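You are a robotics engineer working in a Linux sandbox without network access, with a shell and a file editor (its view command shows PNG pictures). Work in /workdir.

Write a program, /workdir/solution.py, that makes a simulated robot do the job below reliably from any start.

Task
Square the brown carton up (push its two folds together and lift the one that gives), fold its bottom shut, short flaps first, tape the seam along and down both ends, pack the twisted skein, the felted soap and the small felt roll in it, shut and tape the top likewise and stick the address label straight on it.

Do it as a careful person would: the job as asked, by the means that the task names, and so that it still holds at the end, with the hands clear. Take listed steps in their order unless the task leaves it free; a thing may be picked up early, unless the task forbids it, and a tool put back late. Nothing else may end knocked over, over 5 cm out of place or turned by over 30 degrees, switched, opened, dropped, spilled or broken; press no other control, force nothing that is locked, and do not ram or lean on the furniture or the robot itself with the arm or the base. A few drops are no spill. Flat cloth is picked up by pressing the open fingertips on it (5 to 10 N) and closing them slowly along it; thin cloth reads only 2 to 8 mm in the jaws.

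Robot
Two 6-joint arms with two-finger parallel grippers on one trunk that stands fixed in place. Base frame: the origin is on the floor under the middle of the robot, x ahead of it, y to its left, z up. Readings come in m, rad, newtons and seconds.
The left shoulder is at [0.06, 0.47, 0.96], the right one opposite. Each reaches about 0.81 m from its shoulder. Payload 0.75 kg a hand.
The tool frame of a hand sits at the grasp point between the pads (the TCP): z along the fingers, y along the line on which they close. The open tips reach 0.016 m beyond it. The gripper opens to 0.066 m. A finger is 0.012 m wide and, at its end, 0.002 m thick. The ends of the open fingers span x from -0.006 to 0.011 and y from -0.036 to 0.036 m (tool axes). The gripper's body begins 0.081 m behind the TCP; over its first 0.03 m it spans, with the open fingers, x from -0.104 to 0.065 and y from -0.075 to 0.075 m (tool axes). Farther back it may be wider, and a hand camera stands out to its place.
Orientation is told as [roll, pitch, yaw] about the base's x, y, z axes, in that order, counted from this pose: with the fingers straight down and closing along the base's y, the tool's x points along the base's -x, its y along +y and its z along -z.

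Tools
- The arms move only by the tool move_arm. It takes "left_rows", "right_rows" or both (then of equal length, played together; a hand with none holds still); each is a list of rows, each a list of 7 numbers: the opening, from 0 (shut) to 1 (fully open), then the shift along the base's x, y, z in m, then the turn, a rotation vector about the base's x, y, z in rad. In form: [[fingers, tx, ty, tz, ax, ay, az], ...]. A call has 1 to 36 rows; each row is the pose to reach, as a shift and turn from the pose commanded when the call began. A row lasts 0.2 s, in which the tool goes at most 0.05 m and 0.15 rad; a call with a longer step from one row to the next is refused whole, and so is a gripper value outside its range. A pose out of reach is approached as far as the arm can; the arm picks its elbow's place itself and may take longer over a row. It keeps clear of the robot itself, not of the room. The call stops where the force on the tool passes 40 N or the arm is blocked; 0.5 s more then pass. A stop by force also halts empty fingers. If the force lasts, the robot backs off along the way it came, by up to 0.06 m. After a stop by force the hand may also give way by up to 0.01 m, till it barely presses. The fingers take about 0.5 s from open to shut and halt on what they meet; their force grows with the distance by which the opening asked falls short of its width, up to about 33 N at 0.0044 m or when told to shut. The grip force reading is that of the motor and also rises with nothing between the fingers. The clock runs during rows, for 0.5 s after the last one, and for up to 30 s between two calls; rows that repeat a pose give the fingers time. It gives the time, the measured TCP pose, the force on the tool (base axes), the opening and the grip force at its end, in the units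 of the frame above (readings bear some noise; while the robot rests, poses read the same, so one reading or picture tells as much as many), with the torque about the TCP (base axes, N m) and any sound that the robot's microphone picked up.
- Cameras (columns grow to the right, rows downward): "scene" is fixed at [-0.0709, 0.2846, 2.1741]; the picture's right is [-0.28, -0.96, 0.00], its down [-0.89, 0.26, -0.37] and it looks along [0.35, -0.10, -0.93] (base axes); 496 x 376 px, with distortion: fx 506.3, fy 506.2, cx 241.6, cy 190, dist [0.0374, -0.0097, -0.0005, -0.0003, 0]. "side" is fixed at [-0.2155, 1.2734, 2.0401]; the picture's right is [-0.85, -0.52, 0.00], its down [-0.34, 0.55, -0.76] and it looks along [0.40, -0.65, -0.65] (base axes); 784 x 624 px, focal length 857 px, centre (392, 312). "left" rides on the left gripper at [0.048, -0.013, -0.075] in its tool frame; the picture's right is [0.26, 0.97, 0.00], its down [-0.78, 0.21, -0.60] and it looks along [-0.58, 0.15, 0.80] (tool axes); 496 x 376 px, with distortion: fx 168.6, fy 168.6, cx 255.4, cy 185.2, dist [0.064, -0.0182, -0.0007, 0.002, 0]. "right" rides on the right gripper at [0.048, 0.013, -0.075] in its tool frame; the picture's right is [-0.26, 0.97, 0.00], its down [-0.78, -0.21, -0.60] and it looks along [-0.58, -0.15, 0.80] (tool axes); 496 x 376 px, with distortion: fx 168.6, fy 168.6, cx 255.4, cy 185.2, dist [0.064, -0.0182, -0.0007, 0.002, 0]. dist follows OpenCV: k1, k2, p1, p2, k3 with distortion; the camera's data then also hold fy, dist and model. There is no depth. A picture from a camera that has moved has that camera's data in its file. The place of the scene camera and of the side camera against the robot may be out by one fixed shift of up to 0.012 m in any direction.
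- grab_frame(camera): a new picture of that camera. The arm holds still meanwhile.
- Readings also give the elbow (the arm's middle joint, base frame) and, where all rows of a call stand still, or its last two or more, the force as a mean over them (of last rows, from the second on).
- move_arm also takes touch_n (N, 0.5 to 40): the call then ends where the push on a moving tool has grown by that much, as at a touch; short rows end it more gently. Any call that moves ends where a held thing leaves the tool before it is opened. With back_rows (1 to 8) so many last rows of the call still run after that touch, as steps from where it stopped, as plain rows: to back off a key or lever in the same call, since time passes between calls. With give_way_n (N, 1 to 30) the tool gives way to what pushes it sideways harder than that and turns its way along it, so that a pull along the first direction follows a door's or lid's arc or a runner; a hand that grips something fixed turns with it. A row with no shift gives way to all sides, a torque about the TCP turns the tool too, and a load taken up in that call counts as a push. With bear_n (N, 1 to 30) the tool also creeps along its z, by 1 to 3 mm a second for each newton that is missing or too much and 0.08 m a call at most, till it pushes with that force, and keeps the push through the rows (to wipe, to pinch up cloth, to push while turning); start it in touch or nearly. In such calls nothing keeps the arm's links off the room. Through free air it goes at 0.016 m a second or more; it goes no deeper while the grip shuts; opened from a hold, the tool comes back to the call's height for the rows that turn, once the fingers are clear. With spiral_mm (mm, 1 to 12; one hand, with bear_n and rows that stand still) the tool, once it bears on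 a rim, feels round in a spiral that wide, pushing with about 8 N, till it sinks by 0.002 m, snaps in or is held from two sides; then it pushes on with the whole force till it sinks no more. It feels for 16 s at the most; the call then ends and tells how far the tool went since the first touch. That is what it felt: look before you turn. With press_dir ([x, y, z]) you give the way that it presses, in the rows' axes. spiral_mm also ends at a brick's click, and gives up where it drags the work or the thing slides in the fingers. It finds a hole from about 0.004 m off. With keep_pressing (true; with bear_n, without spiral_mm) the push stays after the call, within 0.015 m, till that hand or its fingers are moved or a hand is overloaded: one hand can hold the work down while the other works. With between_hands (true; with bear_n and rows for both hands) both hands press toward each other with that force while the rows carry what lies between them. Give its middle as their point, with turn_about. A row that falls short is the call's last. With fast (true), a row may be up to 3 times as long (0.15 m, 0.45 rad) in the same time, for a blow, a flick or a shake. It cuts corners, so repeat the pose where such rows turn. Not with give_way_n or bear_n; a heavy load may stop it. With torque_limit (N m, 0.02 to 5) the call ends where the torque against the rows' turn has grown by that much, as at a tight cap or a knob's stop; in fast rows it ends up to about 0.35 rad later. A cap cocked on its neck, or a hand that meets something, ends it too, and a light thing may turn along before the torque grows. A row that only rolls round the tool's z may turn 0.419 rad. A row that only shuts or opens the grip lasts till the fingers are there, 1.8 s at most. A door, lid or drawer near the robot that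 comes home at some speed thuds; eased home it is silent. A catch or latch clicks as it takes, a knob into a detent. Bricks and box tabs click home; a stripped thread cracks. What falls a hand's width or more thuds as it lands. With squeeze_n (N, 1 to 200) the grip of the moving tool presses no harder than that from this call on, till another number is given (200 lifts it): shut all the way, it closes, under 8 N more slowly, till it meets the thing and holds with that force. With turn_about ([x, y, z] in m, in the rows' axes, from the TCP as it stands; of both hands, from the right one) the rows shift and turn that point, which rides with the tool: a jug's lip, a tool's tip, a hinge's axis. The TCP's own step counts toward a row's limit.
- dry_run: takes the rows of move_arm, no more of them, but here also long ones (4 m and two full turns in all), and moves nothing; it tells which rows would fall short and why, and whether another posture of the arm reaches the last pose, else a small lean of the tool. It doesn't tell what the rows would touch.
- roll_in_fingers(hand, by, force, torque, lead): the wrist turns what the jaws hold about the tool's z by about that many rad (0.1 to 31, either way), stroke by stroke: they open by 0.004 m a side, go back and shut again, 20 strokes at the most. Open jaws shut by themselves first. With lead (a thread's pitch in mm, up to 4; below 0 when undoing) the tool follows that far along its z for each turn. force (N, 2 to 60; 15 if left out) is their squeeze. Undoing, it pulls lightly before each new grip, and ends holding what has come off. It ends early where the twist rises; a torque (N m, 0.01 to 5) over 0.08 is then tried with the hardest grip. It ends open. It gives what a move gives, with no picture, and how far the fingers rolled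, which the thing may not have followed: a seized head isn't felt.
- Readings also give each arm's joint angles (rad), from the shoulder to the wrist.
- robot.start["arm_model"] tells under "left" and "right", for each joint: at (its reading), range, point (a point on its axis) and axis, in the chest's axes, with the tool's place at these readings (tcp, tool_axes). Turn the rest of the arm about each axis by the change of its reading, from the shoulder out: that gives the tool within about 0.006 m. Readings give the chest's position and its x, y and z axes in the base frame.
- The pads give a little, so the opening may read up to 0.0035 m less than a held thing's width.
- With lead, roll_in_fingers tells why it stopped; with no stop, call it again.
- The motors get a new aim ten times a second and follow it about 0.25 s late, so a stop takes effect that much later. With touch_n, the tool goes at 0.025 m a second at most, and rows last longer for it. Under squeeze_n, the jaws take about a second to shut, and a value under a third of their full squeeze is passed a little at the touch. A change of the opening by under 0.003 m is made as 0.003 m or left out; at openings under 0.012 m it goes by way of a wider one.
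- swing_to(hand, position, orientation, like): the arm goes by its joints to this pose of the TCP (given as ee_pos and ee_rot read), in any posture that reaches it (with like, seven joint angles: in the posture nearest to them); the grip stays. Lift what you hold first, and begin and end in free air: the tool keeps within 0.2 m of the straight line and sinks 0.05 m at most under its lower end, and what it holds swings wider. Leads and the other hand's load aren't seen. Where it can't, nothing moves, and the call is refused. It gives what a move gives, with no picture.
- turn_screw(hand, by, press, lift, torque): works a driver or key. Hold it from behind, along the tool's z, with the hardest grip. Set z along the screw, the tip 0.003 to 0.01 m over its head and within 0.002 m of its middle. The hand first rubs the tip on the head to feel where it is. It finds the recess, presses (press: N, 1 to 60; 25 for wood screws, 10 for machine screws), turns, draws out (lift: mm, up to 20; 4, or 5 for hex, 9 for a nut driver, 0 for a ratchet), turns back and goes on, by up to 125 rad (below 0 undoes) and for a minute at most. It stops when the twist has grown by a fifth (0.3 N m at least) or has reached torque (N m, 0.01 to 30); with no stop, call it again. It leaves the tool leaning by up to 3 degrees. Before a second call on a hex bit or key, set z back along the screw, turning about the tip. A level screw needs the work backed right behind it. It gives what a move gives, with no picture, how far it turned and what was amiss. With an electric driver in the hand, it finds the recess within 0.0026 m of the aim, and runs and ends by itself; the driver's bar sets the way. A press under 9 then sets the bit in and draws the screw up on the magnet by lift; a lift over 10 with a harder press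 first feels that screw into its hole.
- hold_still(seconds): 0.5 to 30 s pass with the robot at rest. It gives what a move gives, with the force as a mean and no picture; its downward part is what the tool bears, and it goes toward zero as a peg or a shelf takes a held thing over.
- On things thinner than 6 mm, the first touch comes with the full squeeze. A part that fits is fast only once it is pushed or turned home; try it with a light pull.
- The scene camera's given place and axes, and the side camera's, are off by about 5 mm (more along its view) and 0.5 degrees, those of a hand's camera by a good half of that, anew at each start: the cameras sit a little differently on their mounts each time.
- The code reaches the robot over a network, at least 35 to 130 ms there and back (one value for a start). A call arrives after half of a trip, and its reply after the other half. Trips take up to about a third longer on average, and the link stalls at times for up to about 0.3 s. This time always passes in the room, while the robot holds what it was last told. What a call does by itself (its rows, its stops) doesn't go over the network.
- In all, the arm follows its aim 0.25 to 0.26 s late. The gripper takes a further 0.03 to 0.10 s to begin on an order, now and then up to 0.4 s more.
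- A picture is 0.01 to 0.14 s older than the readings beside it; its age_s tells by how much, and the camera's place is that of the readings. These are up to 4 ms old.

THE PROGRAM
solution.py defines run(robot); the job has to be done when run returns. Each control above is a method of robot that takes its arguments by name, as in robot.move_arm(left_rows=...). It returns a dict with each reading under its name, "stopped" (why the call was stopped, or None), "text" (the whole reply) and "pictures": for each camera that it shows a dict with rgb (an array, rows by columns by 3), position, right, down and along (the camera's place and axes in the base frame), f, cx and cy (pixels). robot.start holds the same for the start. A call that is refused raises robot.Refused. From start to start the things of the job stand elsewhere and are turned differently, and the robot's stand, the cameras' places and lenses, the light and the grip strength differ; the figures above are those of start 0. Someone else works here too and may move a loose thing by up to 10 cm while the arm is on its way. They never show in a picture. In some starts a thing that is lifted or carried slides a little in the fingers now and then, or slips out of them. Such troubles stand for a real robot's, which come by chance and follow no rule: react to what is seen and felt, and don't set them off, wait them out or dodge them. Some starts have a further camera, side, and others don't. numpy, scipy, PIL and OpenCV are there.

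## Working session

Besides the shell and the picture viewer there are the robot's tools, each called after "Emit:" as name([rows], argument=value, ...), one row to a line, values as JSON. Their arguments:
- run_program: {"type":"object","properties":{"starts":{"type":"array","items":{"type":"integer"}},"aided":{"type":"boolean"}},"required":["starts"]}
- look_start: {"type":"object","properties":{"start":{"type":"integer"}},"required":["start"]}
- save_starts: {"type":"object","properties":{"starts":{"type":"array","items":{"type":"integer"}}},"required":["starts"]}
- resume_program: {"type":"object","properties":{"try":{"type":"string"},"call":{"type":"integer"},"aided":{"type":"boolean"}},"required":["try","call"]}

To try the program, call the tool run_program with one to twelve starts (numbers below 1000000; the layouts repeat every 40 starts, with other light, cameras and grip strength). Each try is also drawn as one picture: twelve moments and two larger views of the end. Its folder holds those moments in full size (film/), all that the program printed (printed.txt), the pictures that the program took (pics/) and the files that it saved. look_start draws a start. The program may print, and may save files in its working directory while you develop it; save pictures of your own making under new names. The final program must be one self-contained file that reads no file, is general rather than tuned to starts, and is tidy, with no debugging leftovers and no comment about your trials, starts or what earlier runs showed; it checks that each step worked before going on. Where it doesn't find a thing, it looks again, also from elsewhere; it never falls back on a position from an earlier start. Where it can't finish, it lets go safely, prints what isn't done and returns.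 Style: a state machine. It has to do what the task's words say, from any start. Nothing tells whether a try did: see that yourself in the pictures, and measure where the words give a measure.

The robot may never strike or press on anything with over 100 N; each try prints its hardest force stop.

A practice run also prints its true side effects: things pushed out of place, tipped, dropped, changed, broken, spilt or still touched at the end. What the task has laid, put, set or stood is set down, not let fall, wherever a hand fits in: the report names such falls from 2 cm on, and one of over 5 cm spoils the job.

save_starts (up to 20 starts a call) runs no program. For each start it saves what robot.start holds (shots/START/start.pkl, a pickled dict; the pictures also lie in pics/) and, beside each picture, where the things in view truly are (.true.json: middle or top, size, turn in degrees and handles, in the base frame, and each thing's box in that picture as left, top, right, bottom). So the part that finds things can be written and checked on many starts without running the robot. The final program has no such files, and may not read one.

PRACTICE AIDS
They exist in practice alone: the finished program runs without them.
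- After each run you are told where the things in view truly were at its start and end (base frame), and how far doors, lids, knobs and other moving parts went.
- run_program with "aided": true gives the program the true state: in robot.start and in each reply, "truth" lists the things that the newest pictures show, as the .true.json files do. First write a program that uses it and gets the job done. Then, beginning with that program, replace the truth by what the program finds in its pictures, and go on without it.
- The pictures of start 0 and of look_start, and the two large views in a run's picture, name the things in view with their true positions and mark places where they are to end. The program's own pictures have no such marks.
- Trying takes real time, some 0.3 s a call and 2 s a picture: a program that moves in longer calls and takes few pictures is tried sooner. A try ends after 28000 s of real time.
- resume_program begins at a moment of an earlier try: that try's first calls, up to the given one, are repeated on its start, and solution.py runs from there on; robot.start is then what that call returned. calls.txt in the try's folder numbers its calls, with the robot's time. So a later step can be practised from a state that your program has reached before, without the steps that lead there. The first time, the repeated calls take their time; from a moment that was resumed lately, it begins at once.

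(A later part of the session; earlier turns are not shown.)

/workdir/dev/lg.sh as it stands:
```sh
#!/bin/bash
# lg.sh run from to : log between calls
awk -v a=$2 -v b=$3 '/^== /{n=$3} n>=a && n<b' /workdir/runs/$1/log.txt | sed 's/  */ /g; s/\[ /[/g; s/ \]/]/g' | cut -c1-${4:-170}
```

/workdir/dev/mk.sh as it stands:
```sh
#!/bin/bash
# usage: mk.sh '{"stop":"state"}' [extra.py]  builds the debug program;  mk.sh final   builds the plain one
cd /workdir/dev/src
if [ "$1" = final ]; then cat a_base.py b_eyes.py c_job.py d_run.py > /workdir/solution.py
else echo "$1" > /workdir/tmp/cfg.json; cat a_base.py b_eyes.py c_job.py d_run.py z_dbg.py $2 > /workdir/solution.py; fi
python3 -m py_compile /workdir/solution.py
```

```bash
cd /workdir && dev/lg.sh 153_start186 185 240 210 | head -90
```

```text
== tape 185
 choose right [] [0.6 0.5 0.9 0.3 0.7 -0.5] 0.63
 [186 318s travel:552] r [0.592 -0.045 1.148] e[-3 1 6] r1 F[-10 -7 -9] w0.0218 T0.22 g29
 held 29/-0 roller [0.169 0.034 0.092] q0.81
 [188 322s roll_tape:1934] r [0.63 -0.077 1.059] e[1 -1 3] r0 F[-1 0 -2] w0.0218 T0.13 g29
 rips0 at [142 0 -33]
 held 28/0 roller [0.17 0.035 0.09] q0.80
 [190 324s roll_tape:1934] r [0.61 -0.052 1.044] e[-10 17 -10] r5 F[17 4 -4] w0.0221 T0.80 g29
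 heard rip
 rips1 at [112 2 -49]
 held 26/-3 roller [0.175 0.026 0.089] q0.83
 [192 327s roll_tape:1934] r [0.574 -0.031 1.092] e[-15 19 -12] r6 F[15 4 -5] w0.0228 T0.72 g29
 heard rip
 held 25/-7 roller [0.177 0.013 0.084] q0.81
 [194 331s roll_tape:1934] r [0.509 0.008 1.1] e[6 -7 -11] r1 F[9 9 -2] w0.0218 T0.20 g29
 held 24/-2 roller [0.178 0.027 0.083] q0.81
 [196 333s roll_tape:1934] r [0.499 0.013 1.096] e[22 -17 -15] r5 F[9 3 0] w0.0221 T0.76 g29
 heard rip
 rips2 at [111 -11 3]
 held 25/-3 roller [0.178 0.024 0.085] q0.82
 [198 336s roll_tape:1934] r [0.48 0.039 1.112] e[0 10 1] r2 F[-2 0 8] w0.0218 T0.28 g29
 heard rip
 held 24/-1 roller [0.178 0.03 0.083] q0.82
 [200 337s roll_tape:1934] r [0.468 0.036 1.114] e[6 -4 -2] r3 F[4 6 5] w0.0218 T0.56 g29
 heard rip
 rips2 at [46 -1 11]
 [201 340s tape:1993] l [0.448 0.149 0.963] e[1 1 0] r0 F[6 -5 -1] w0.0517
 choose left [-90.0] [0.5 0.9 0.6 0.8 1.7 -0.] 3.13
 [202 345s travel:552] l [0.49 0.087 0.96] e[2 1 2] r1 F[-10 6 -1] w0.0
 [203 346s steady:1981] l [0.486 0.063 0.926] e[-1 -2 1] r0 F[-12 6 -1] w0.0
 REACH steady:1981 left short 0.012 to [0.493 0.074 0.935] q [0.49 0.98 0.58 0.78 1.66 -0.06]
 [204 347s steady:1982] l [0.488 0.063 0.909] e[-1 0 -3] r1 F[-7 4 14] w0.0
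 REACH steady:1982 left short 0.010 to [0.495 0.073 0.924] q [0.49 1. 0.58 0.78 1.64 -0.08]
 held 25/-1 roller [0.178 0.03 0.085] q0.82
 [206 351s roll_tape:1934] r [0.405 0.082 1.11] e[6 -1 -3] r3 F[-1 -3 4] w0.0218 T0.32 g29
 heard rip, rip
 held 24/-1 roller [0.178 0.03 0.084] q0.82
 [208 355s roll_tape:1934] r [0.312 0.143 1.077] e[4 -2 -7] r3 F[-1 -8 1] w0.0218 T0.50 g29
 heard rip, rip, rip
 held 28/-1 roller [0.173 0.032 0.09] q0.79
 [210 360s roll_tape:1934] r [0.215 0.202 1.006] e[1 0 1] r2 F[1 -12 -4] w0.0218 T0.50 g29
 heard rip, rip
 rips7 at [-135 0 -6]
 held 25/-0 roller [0.177 0.032 0.084] q0.80
 [212 362s roll_tape:1934] r [0.214 0.197 0.958] e[1 2 -39] r2 F[-2 28 -16] w0.0218 T0.50 g29
 rips0 at [-126 -3 -47]
 held 25/-1 roller [0.177 0.032 0.086] q0.81
 STOP 214 in row 5 (right hand): the arm was blocked; the commanded pose is now the measured
 TROUBLE stopped in row 5 (right hand): the arm was blocked; the commanded pose is now the measured one
 [214 364s roll_tape:1934] r [0.218 0.199 0.957] e[0 0 0] r0 F[0 2 -2] w0.0218 T0.25 g29
 ^ raised in roll_tape:1934
== recover 214
 [215 365s free_hands:1254] r [0.195 0.211 0.951] e[-2 -1 -6] r1 F[1 -11 -2] w0.0218 T0.34 g29
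 [216 367s free_hands:1257] r [0.195 0.211 0.951] e[-1 -1 -6] r1 F[2 -11 -2] w0.0218 T0.36 g29
 TEXT time_s: 368.4 | left_ee_pos: [0.4953, 0.0774, 0.9275] | left_ee_rot: [-0.799, -0.01, -0.619] | left_force: [-8.9, 5.1, -1.5] | left_wrist_torque: [-0.08, -0.08, 0.14] | left_width: 0.0 | left_gripper_forc
 STOP 217 in row 5 (right hand): the force on the tool passed its limit at 40 N (the reading
 TEXT time_s: 370.3 | left_ee_pos: [0.494, 0.0783, 0.9276] | left_ee_rot: [-0.805, -0.004, -0.618] | left_force: [-6.4, 2.0, -1.4] | left_wrist_torque: [0.0, -0.15, 0.12] | left_width: 0.0 | left_gripper_force:
 STOP 218 in row 7 (right hand): the force on the tool passed its limit at 40 N (the reading
 TEXT time_s: 372.2 | left_ee_pos: [0.4958, 0.0772, 0.9277] | left_ee_rot: [-0.803, -0.007, -0.615] | left_force: [-6.7, 3.9, -0.3] | left_wrist_torque: [0.05, -0.14, 0.09] | left_width: 0.0 | left_gripper_forc
 STOP 219 in row 7 (right hand): the force on the tool passed its limit at 40 N (the reading
 [220 376s go:404] l [0.487 0.065 0.91] e[-1 1 0] r0 F[11 -6 0] w0.0 r [0.187 0.162 1.056] e[0 3 -21] r2 F[0 13 -6] w0.0218 T0.38 g29
 [220 376s go:404] l [0.487 0.065 0.91] e[-1 1 0] r0 F[11 -6 0] w0.0 r [0.187 0.162 1.056] e[0 3 -21] r2 F[0 13 -6] w0.0218 T0.38 g29
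 [220 376s go:404] l [0.487 0.065 0.91] e[-1 1 0] r0 F[11 -6 0] w0.0 r [0.187 0.162 1.056] e[0 3 -21] r2 F[0 13 -6] w0.0218 T0.38 g29
 [220 376s free_hands:1259] r [0.187 0.162 1.056] e[0 3 -21] r2 F[0 13 -6] w0.0218 T0.38 g29
 heard snap
 [221 377s settle:432] r [0.187 0.159 1.076] e[0 0 -1] r0 F[0 3 -8] w0.0218 T0.49 g29
 choose right [] [0.7 0.6 1.3 -0.3 0.9 -2.5] 0.10
 [222 384s travel:552] r [0.541 -0.162 0.897] e[0 -4 10] r3 F[0 0 -1] w0.0218 T0.49 g29
 [223 388s put_back:1239] r [0.585 -0.153 0.767] e[-1 0 8] r1 F[-1 -1 0] w0.0218 T0.29 g29
 [224 389s jaws:421] r [0.585 -0.153 0.767] e[-1 -1 7] r1 F[-8 -4 2] w0.0656
 [225 392s put_back:1242] r [0.543 -0.157 0.892] e[2 1 5] r1 F[8 5 -1] w0.0656
 [226 395s free_hands:1259] l [0.454 0.095 1.034] e[1 0 4] r0 F[14 -7 3] w0.0
== inspect 226
 [227 401s travel:552] l [0.413 0.199 1.107] e[0 1 4] r0 F[8 -4 4] w0.0656 r [0.415 -0.139 1.11] e[2 2 8] r1 F[3 1 -2] w0.0656
 fit 230 bottom up 0.458 0.032 -34 sh-2 q0.85 -2,-0,-0@90/91 -1,1,-0@90/90 -1,2,-0@90/90 -2,1,-0@90/90 0s
 FIT 230 bot 0.458 0.032 -34 sh-2 q0.85 -2,-0,-0@90/91 -1,1,-0@90/90 -1,2,-0@90/90 -2,1,-0@90/90
== check_tape 230
 [231 403s travel:552] l [0.411 0.201 1.105] e[-1 -1 2] r0 F[6 -4 4] w0.0656 r [0.413 -0.137 1.109] e[0 0 6] r1 F[-3 -2 -2] w0.0656
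 fit 234 bottom up 0.458 0.033 -34 sh-2 q0.84 -2,0,-0@90/91 -1,1,-0@90/90 -1,3,-0@90/90 -2,1,-0@90/90 0s
 FIT 234 bot 0.458 0.033 -34 sh-2 q0.84 -2,0,-0@90/91 -1,1,-0@90/90 -1,3,-0@90/90 -2,1,-0@90/90
 [235 408s travel:552] l [0.34 0.203 1.008] e[0 1 3] r0 F[4 -2 1] w0.0656 r [0.526 -0.16 0.998] e[1 0 4] r0 F[-12 -4 -4] w0.0656
 tape [0.66 0.66 0.67 0.68 0.68 0.68 0.67 0.74 0.7 0.02 -0.]
== fold_left 238
 [239 412s travel:552] l [0.397 0.069 0.96] e[-1 0 1] r0 F[-4 4 -1] w0.0656
 [240 414s fold_left:1808] l [0.394 0.069 0.913] e[-5 -1 -1] r1 F[-6 3 22] w0.053
 [241 417s fold_left:1809] r [0.494 -0.21 1.074] e[2 -1 -5] r1 F[14 3 4] w0.0656
 REACH fold_left:1809 right short 0.012 to [0.497 -0.22 1.089] q [0.24 0.64 0.71 0.81 1.9 -1.58]
 [242 421s travel:552] r [0.413 -0.135 1.101] e[0 1 -2] r0 F[8 5 4] w0.0656
 fit 245 bottom up 0.459 0.029 -34 sh-2 q0.72 -0,2,-0@90/91 0,2,-0@90/90 0,4,-0@90/90 -1,3,1@90/90 0s
 fit 245 bottom up 0.462 0.025 -36 sh-5 q0.75 1,-5,-0@90/91 8,-5,-0@90/90 5,3,-0@90/90 -2,3,1@90/90 1s
```

View /workdir/runs/153_start186/film.png

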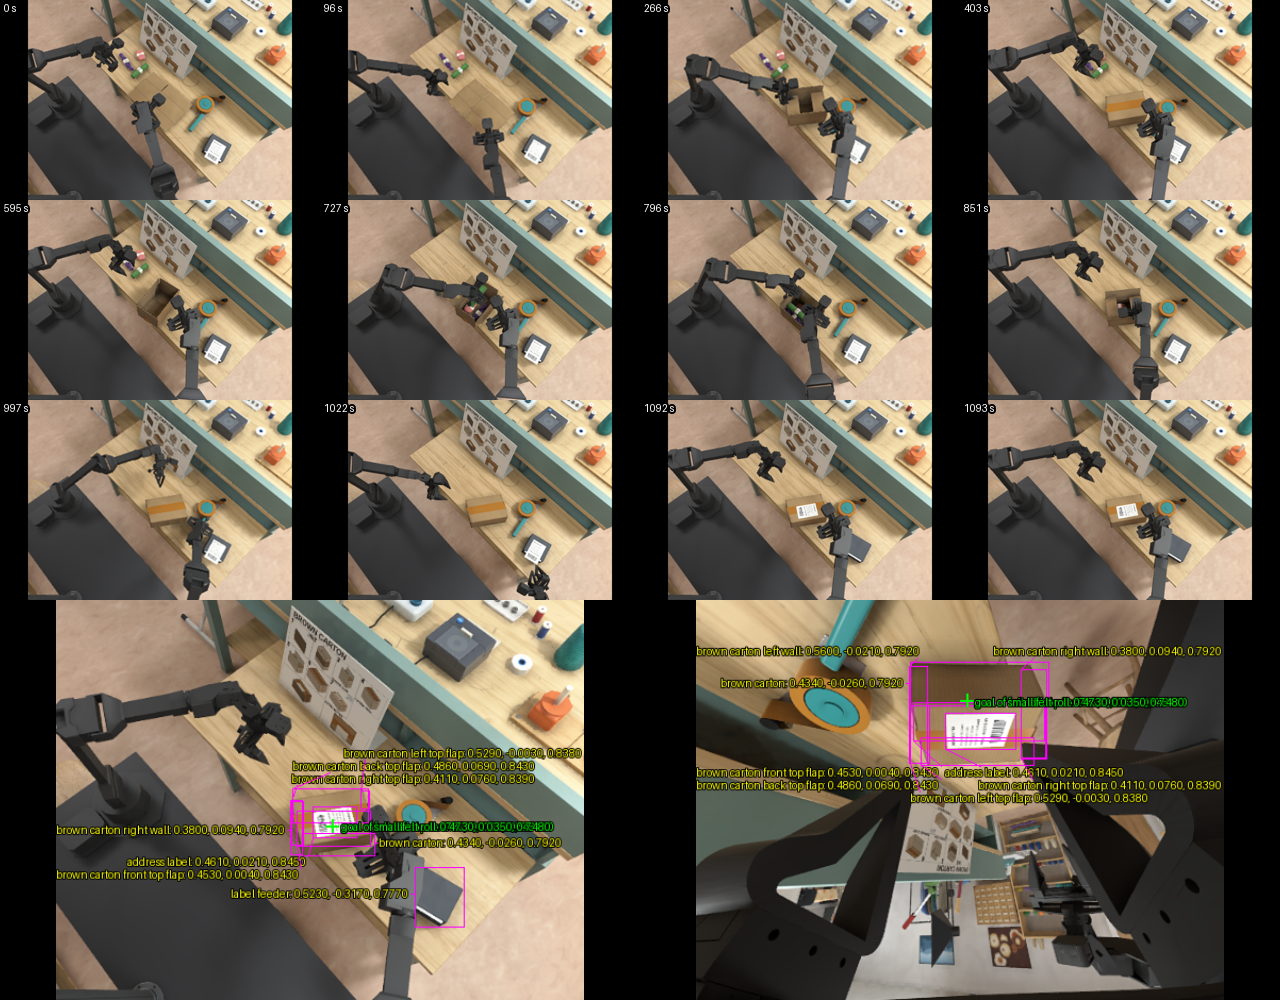

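```bash
cd /workdir && grep -n "STOP\|TROUBLE" runs/153_start186/log.txt | cut -c1-150; grep "TEXT" runs/153_start186/log.txt | sed -e 's/.*\(right_ee_pos[^|]*\).*\(right_force[^|]*\).*\(right_joint angles[^|]*\).*\(right_elbow[^|]*\).*/\1 \2 \3 \4/' | cut -c1-250; dev/lg.sh 153_start186 280 296 210 | head -50
```

```text
137:  STOP 130 in row 2 (right hand): the held thing left the tool; the commanded pose is now the
253:  STOP 214 in row 5 (right hand): the arm was blocked; the commanded pose is now the measured
254:  TROUBLE stopped in row 5 (right hand): the arm was blocked; the commanded pose is now the measured one
261:  STOP 217 in row 5 (right hand): the force on the tool passed its limit at 40 N (the reading
263:  STOP 218 in row 7 (right hand): the force on the tool passed its limit at 40 N (the reading
265:  STOP 219 in row 7 (right hand): the force on the tool passed its limit at 40 N (the reading
562:  STOP 466 in row 3 (right hand): the held thing left the tool; the commanded pose is now the
565:  STOP 468 in row 2 (right hand): the held thing left the tool; the commanded pose is now the
688:  STOP 559 in row 2 (right hand): the force on the tool passed its limit at 40 N (the reading
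695:  STOP 562 in row 3 (right hand): the force on the tool passed its limit at 40 N (the reading
701:  STOP 564 in row 4 (right hand): the force on the tool passed its limit at 40 N (the reading
703:  STOP 565 in row 9 (right hand): the force on the tool passed its limit at 40 N (the reading
705:  STOP 566 in row 9 (right hand): the force on the tool passed its limit at 40 N (the reading
  TEXT time_s: 368.4 | left_ee_pos: [0.4953, 0.0774, 0.9275] | left_ee_rot: [-0.799, -0.01, -0.619] | left_force: [-8.9, 5.1, -1.5] | left_wrist_torque: [-0.08, -0.08, 0.14] | left_width: 0.0 | left_gripper_force: 21.1 | left_joint angles: [0.489, 1.
  TEXT time_s: 370.3 | left_ee_pos: [0.494, 0.0783, 0.9276] | left_ee_rot: [-0.805, -0.004, -0.618] | left_force: [-6.4, 2.0, -1.4] | left_wrist_torque: [0.0, -0.15, 0.12] | left_width: 0.0 | left_gripper_force: 22.0 | left_joint angles: [0.487, 1.00
  TEXT time_s: 372.2 | left_ee_pos: [0.4958, 0.0772, 0.9277] | left_ee_rot: [-0.803, -0.007, -0.615] | left_force: [-6.7, 3.9, -0.3] | left_wrist_torque: [0.05, -0.14, 0.09] | left_width: 0.0 | left_gripper_force: 21.4 | left_joint angles: [0.487, 1.
  TEXT time_s: 968.0 | left_ee_pos: [0.5089, 0.0826, 0.8585] | left_ee_rot: [-0.805, -0.012, -0.616] | left_force: [6.5, -3.6, 1.6] | left_wrist_torque: [0.06, -0.03, -0.04] | left_width: 0.0 | left_gripper_force: 22.9 | left_joint angles: [0.469, 1.
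  TEXT time_s: 971.3 | left_ee_pos: [0.5089, 0.085, 0.8585] | left_ee_rot: [-0.789, -0.007, -0.616] | left_force: [7.1, -4.0, 0.3] | left_wrist_torque: [0.07, 0.04, -0.07] | left_width: 0.0 | left_gripper_force: 23.1 | left_joint angles: [0.469, 1.12
  TEXT time_s: 974.4 | left_ee_pos: [0.5101, 0.0843, 0.8583] | left_ee_rot: [-0.801, -0.009, -0.612] | left_force: [5.7, -3.4, 0.8] | left_wrist_torque: [0.09, 0.01, -0.07] | left_width: 0.0 | left_gripper_force: 22.9 | left_joint angles: [0.466, 1.1
  TEXT time_s: 976.8 | left_ee_pos: [0.5102, 0.0844, 0.8583] | left_ee_rot: [-0.801, -0.012, -0.613] | left_force: [-0.7, -0.6, 0.8] | left_wrist_torque: [0.03, -0.13, 0.09] | left_width: 0.0 | left_gripper_force: 22.5 | left_joint angles: [0.466, 1.
  TEXT time_s: 979.0 | left_ee_pos: [0.5102, 0.0843, 0.8583] | left_ee_rot: [-0.801, -0.01, -0.613] | left_force: [5.6, -2.0, 1.4] | left_wrist_torque: [0.03, -0.1, 0.05] | left_width: 0.0 | left_gripper_force: 22.7 | left_joint angles: [0.466, 1.134
== put_gun 294
 held 23/7 roller [0.174 0.056 0.08] q0.80
 choose right [] [0.6 0.5 1.4 -0.3 0.9 -2.5] 0.09
 [296 510s travel:552] r [0.543 -0.165 0.909] e[1 -3 22] r0 F[-1 0 -2] w0.0218 T0.49 g29
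 [297 514s put_back:1239] r [0.584 -0.155 0.771] e[0 1 12] r1 F[1 1 2] w0.0218 T0.29 g29
 [298 515s jaws:421] r [0.583 -0.158 0.767] e[0 -2 8] r0 F[-1 0 2] w0.066
 [299 517s put_back:1242] r [0.543 -0.161 0.892] e[0 2 4] r1 F[8 6 -2] w0.066
```

```bash
cd /workdir && dev/lg.sh 153_start186 550 570 210 | head -60; grep -n "def tape\b\|def tape(\|def roll_tape\|def steady" dev/src/c_job.py
```

```text
== put_gun 568
 held 32/2 roller [0.165 0.039 0.102] q0.81
 choose right [] [0.6 0.5 1.5 -0.3 0.7 -2.5] 0.10
 [570 993s travel:552] r [0.544 -0.168 0.872] e[-4 -1 -13] r3 F[5 4 -5] w0.0218 T0.19 g29
 [571 997s put_back:1239] r [0.585 -0.162 0.757] e[-3 -1 0] r2 F[-6 -4 2] w0.0218 T0.12 g29
 [572 999s jaws:421] r [0.586 -0.162 0.757] e[-1 -1 -1] r1 F[-4 -3 3] w0.066
 [573 1001s put_back:1242] r [0.546 -0.166 0.88] e[-2 1 -5] r1 F[7 5 -3] w0.066
807:    def roll_tape(self, stretches, *axes):
850:    def steady(self):
862:    def tape(self):
```

```bash
cd /workdir && sed -n 678,710p runs/153_start186/log.txt | grep -v TEXT | cut -c1-200; sed -n 740,905p dev/src/c_job.py
```

```text
 rips0 at [-124   -3  -24]
  held 33/-0 roller [0.165 0.033 0.105] q0.81
 [555 965s roll_tape:1934] r [0.23  0.204 0.923] e[ 1  2 -3] r3 F[ -4  12 -12] w0.0218 T0.67 g28
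   heard  rip
 rips1 at [-124   -1  -20]
  held 33/1 roller [0.164 0.036 0.106] q0.81
 [557 966s roll_tape:1934] r [0.234 0.204 0.929] e[6 2 6] r4 F[ -5  12 -13] w0.0221 T0.90 g28
 rips0 at [-121    1  -15]
  held 32/3 roller [0.163 0.042 0.105] q0.81
  STOP 559 in row 2 (right hand): the force on the tool passed its limit at 40 N (the reading
 [560 970s go:404] l [0.501 0.072 0.841] e[-1  3 -4] r1 F[ 2 -2  6] w0.0 r [0.238 0.197 0.902] e[  5  -1 -16] r2 F[-3  9 -9] w0.0221 T0.98 g29
 [560 970s roll_tape:1934] r [0.238 0.197 0.902] e[  5  -1 -16] r2 F[-3  9 -9] w0.0221 T0.98 g29
   heard  rip
 rips1 at [-116   -2  -48]
  held 33/3 roller [0.162 0.043 0.106] q0.80
  STOP 562 in row 3 (right hand): the force on the tool passed its limit at 40 N (the reading
 [563 973s go:404] l [0.503 0.071 0.841] e[ 0  2 -4] r1 F[-6  3 10] w0.0 r [0.247 0.189 0.88 ] e[  3  -4 -30] r1 F[ -4  26 -14] w0.0221 T0.94 g29
 [563 973s roll_tape:1934] r [0.247 0.189 0.88 ] e[  3  -4 -30] r1 F[ -4  26 -14] w0.0221 T0.94 g29
   heard  snap, rip
 rips1 at [-115   -6  -83]
  STOP 564 in row 4 (right hand): the force on the tool passed its limit at 40 N (the reading
  STOP 565 in row 9 (right hand): the force on the tool passed its limit at 40 N (the reading
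  STOP 566 in row 9 (right hand): the force on the tool passed its limit at 40 N (the reading
 [567 985s go:404] l [0.503 0.071 0.841] e[ 0  2 -4] r1 F[-5  2 10] w0.0 r [0.32  0.148 1.072] e[ -3   0 -17] r2 F[ 1  4 -8] w0.0218 T0.26 g29
   heard  snap
 [567 985s go:404] l [0.503 0.071 0.841] e[ 0  2 -4] r1 F[-5  2 10] w0.0 r [0.32  0.148 1.072] e[ -3   0 -17] r2 F[ 1  4 -8] w0.0218 T0.26 g29
   heard  snap
 [567 985s go:404] l [0.503 0.071 0.841] e[ 0  2 -4] r1 F[-5  2 10] w0.0 r [0.32  0.148 1.072] e[ -3   0 -17] r2 F[ 1  4 -8] w0.0218 T0.26 g29
            self.note("gun", home)
        return "recover"

    def take_gun(self):
        """A gun that someone has moved will be put back midway between its two places."""
        R = self.R
        if not self.grasp_gun([(self.seat_cost(gun_seat(tilt)) + 0.04 * abs(skew), tilt, skew)
                               for tilt in range(25, 41, 5) for skew in (-6, -3, 0, 3, 6)], 0.5):
            return "recover" if self.gun_astray else "take_gun"
        self.seat = gun_seat(math.degrees(math.acos(-R.R[2, 2])))
        self.go({R: (self.to_handle(self.places["gun"], 0, 0)[0][0], None, None, GUN_WEIGHT)}, step=0.015)
        return "right_gun"

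    def right_gun(self):
        """A gun that has sagged in the fingers shortens the reach: it is set right against the carton's side."""
        R, right = self.R, heading(self.carton.yaw - 90)
        best = min(map(gun_seat, range(28, 45, 4)), key=self.seat_cost)

        def way(x, pitch):
            poses = [(self.gun_pose(seat, x, z, pitch), off) for seat, z, off in
                     ((self.seat, 0.04, 0.14), (self.seat, -0.025, 0.125), (self.seat, -0.025, 0.103), (best, -0.025, 0.1), (best, -0.02, 0.125), (best, 0.05, 0.125))]
            return [(p + off * right, *more) for (p, *more), off in poses]

        options = [(3 * abs(x - 0.04), x, pitch) for x in (0.0, 0.04, 0.08) for pitch in (-70, -90, -110, -130)]
        self.seat_gun()
        chosen = self.hands.enter(R, options, way)
        for _ in range(3):
            self.seat_gun()
            if self.seat_cost(self.seat) < self.seat_cost(best) + 0.35 or self.seat[1][2, 0] < best[1][2, 0] + 0.07:
                break
            self.go({R: way(*chosen)}, step=0.012, swing=0.06)
        return "tape"

    def seat_gun(self):
        """Look how the gun sits in the right hand."""
        if self.R.width < 0.012:
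            raise Trouble("the tape gun is not in the hand")
        seat, share = find_held_gun(self.eyes.look(self.R), self.R.p, self.R.R)
        origin, axes = self.seat = seat if share > 0.72 else self.seat
        self.R.load = np.array([(*(origin + axes @ part), radius) for part, radius in
                                ((HUB, 0.058), (ROLLER - 0.02 * X, 0.035), (HANDLE - 0.09 * X, 0.018))])

    @property
    def roller(self):
        return self.seat[0] + self.seat[1] @ ROLLER

    @property
    def roller_at(self):
        """Where the roller is, from the middle of the carton's top and in its axes."""
        return (self.R.p + self.R.R @ self.roller - self.carton.top) @ rot(Z, self.carton.yaw)

    def gun_pose(self, seat, x, z, pitch, forward=0.0, down=0.0):
        """The way point for a point of the roller's way. At the walls the gun is turned against the arm's yielding."""
        seam = heading(self.carton.yaw)
        nose, side = sin(pitch) * Z - cos(pitch) * seam, np.cross(seam, Z)
        axes = rot(Z, -np.sign(x) * ramp(abs(x), 0.08, 0.119, 0, 4)) @ np.column_stack([nose, np.cross(side, nose), side]) @ seat[1].T
        return self.carton.top + x * seam + z * Z - axes @ (seat[0] + seat[1] @ ROLLER), axes, None, GUN_WEIGHT + forward * seam - down * Z

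    def taping(self, seat):
        return [self.gun_pose(seat, *point) for point in sum(TO_THE_WALL + ON_THE_WALL[:1] + UP_THE_WALL + ONTO_THE_TOP + ALONG_THE_TOP + DOWN_THE_WALL, [])]

    def seat_under(self, push=0.0):
        """The gun twists in the fingers as it is pushed against a wall: its seat once that push has dropped to this."""
        now = self.R.push @ heading(self.carton.yaw)
        back = rot(Z, azimuth(self.seat[1][:, 0]) * (min(push / now, 1.0) - 1 if abs(now) > 1 else 0.0))
        return back @ self.seat[0], back @ self.seat[1]

    def roll_tape(self, stretches, *axes):
        """Lead the roller, steering it sideways and along these axes. Gives the number of rips heard as the tape unrolls."""
        self.hands.heard = ""
        for stretch in stretches:
            self.seat_gun()
            self.go({self.R: [self.gun_pose(self.seat_under(*point[3:4]), *point) for point in stretch]}, step=0.007)
            for axis in (heading(self.carton.yaw + 90), *axes):
                self.R.steer(axis, self.roller)
        return self.hands.heard.count("rip")

    def start_tape(self):
        """Press the roller on the far wall, harder and higher till the tape takes, and roll it onto the top. Tells whether that worked."""
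        self.roll_tape(TO_THE_WALL)
        for effort, stretch in zip(EFFORTS, ON_THE_WALL):
            if self.roll_tape([stretch]):
                break
        rips = self.roll_tape(harder(UP_THE_WALL, max(effort, EFFORTS[1])) + ONTO_THE_TOP)
        caught = bool(self.roller_at[0] > 0.085)
        return rips + self.roll_tape(OVER_THE_EDGE * caught + ALONG_THE_TOP[:1]) >= 2 and self.roller_at[0] < 0.07

    def end_tape(self):
        """Roll down the near wall; again and harder where the tape does not take or the roller rides up over the edge."""
        for effort in EFFORTS:
            rips = 0
            for stretch in harder(DOWN_THE_WALL, effort):
                rips += self.roll_tape([stretch], Z)
                x, _, z = self.roller_at
                if x > -0.105 and z > -0.008:
                    break
            if rips >= 2 and z < -0.025:
                return True
        return False

    def tear_tape(self):
        """Tip the gun onto its blade and lift it off, as far as the wrist can follow."""
        R, (x, _, z) = self.R, self.roller_at
        for less in (0, 12, 24, 36):
            way = [self.gun_pose(self.seat, 1.3 * x, z + 0.015, ramp(x, -0.12, 0.12, -130 - less / 2, -95)),
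                   self.gun_pose(self.seat, 1.25 * x, z + 0.14, -110 + less * np.sign(x))]
            if R.strain(self.hands.sample(R, [R.aim] + way), R.aim_q) < 2:
                break
        self.go({R: way}, step=0.012)

    def steady(self):
        """Press the shut carton down with the left hand, beside the seam."""
        inward = self.carton.crease(LEFT)[2]

        def press(roll):
            point, axes = self.carton.top - 0.047 * inward + 0.015 * heading(self.carton.yaw), lean(azimuth(inward), 45, roll)
            return [tip_at(point + 0.05 * Z - 0.02 * inward, axes, 0, NONE), tip_at(point + 0.012 * Z, axes), tip_at(point, axes, 0, -12 * Z)]

        way = press(*self.hands.enter(self.L, [(0.0, roll) for roll in (90, -90)], press))
        self.go({self.L: way[1]}, free=True)
        self.go({self.L: way[2]}, step=0.006)

    def tape(self):
        """Roll tape up the far wall, along the seam and down the near wall, and tear it off over the blade.

        The left hand holds the flaps down till the tape does, and then steps aside.
        """
        L, R, left = self.L, self.R, heading(self.carton.yaw + 90)
        self.hands.enter(R, [(0.0,)], lambda: self.taping(self.seat), ["carton", "hand"])
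        laid = self.start_tape()
        if laid and L.grip:
            self.go({L: [(L.p + 0.04 * Z, None, None, NONE), (L.p + 0.05 * Z + 0.1 * left,)]}, step=0.02)
            self.steady()
        laid = laid and self.roll_tape(ALONG_THE_TOP[1:]) >= 4 and self.end_tape()
        self.tear_tape()
        if not laid and self.visits["tape"] % 2:
            return "right_gun"
        self.go({L: [(L.p + 0.03 * Z, None, None, NONE), (L.p + 0.06 * Z + 0.08 * left, None, 1)]}, step=0.02)
        return "put_gun"

    def put_gun(self):
        self.seat_gun()
        self.put_back(self.R)
        return "check_tape"

    def check_tape(self):
        """Look at the seam and at both end walls; where tape is missing, another strip is laid."""
        carton = self.carton
        self.watch(self.L, self.R, flaps=[LEFT, RIGHT])
        self.hands.travel({arm: self.lookout(arm, carton.top - 0.04 * Z, bearing, 33, 0.26) for arm, bearing in ((self.L, 125), (self.R, 62))})
        shown = carton.tape_shown(self.eyes.look_all())
        if (shown[np.isfinite(shown)] < 0.22).any():
            return "shove" if self.astray else "fold_left"
        self.taped.add(carton.pose)
        self.visits.clear()
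        carton.flaps[:] = 90
        return self.next_step()

    # ------------------------------------------------------------ turning the carton over

    def heave(self, after, along, heights, options):
        """Take the carton between both hands and move it into another pose. Options: dislike, spin and slant of a hand."""
        carton = self.carton

        def way(arm, spin, slant):
            inward = heading(carton.yaw - 90 * arm.side)
```

```bash
cd /workdir && grep "TEXT" runs/153_start186/log.txt | sed -n '1p;6p;7p' | cut -c1-1500; ls runs/153_start186 | head -20; sed -n '564,567p' runs/153_start186/calls.txt | cut -c1-400
```

```text
  TEXT time_s: 368.4 | left_ee_pos: [0.4953, 0.0774, 0.9275] | left_ee_rot: [-0.799, -0.01, -0.619] | left_force: [-8.9, 5.1, -1.5] | left_wrist_torque: [-0.08, -0.08, 0.14] | left_width: 0.0 | left_gripper_force: 21.1 | left_joint angles: [0.489, 1.014, 0.0, 0.562, 0.796, 1.656, -0.103] | left_elbow: [0.3129, 0.3362, 1.068] | right_ee_pos: [0.1863, 0.1803, 0.9147] | right_ee_rot: [-1.264, -0.288, 2.054] | right_force: [0.0, 
  TEXT time_s: 974.4 | left_ee_pos: [0.5101, 0.0843, 0.8583] | left_ee_rot: [-0.801, -0.009, -0.612] | left_force: [5.7, -3.4, 0.8] | left_wrist_torque: [0.09, 0.01, -0.07] | left_width: 0.0 | left_gripper_force: 22.9 | left_joint angles: [0.466, 1.136, 0.0, 0.552, 0.792, 1.588, -0.192] | left_elbow: [0.3249, 0.336, 1.0321] | right_ee_pos: [0.2462, 0.1728, 0.8763] | right_ee_rot: [-1.176, -0.449, 1.871] | right_force: [0.8, -
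  TEXT time_s: 976.8 | left_ee_pos: [0.5102, 0.0844, 0.8583] | left_ee_rot: [-0.801, -0.012, -0.613] | left_force: [-0.7, -0.6, 0.8] | left_wrist_torque: [0.03, -0.13, 0.09] | left_width: 0.0 | left_gripper_force: 22.5 | left_joint angles: [0.466, 1.131, 0.0, 0.56, 0.792, 1.583, -0.197] | left_elbow: [0.325, 0.337, 1.0338] | right_ee_pos: [0.2546, 0.1645, 0.8664] | right_ee_rot: [-1.056, -0.545, 1.815] | right_force: [0.7, -4
calls.txt
film
film.png
fit085.pkl
fit089.pkl
fit100.pkl
fit104.pkl
fit112.pkl
fit116.pkl
fit125.pkl
fit138.pkl
fit142.pkl
fit152.pkl
fit161.pkl
fit167.pkl
fit174.pkl
fit230.pkl
fit234.pkl
fit245.pkl
fit303.pkl
564 974.4 s move_arm
565 976.8 s move_arm
566 979.0 s move_arm
567 984.8 s move_arm
```

```bash
cd /workdir && dev/mk.sh final && cp solution.py tmp/final_154.py && wc solution.py && grep -n "open(\|pickle\|truth\|import " solution.py
```

```text
  2257  15499 120793 solution.py
5:import collections
6:import contextlib
7:import functools
8:import itertools
9:import math
10:import re
12:import cv2
13:import numpy as np
14:from scipy.optimize import least_squares
15:from scipy.spatial.transform import Rotation
```

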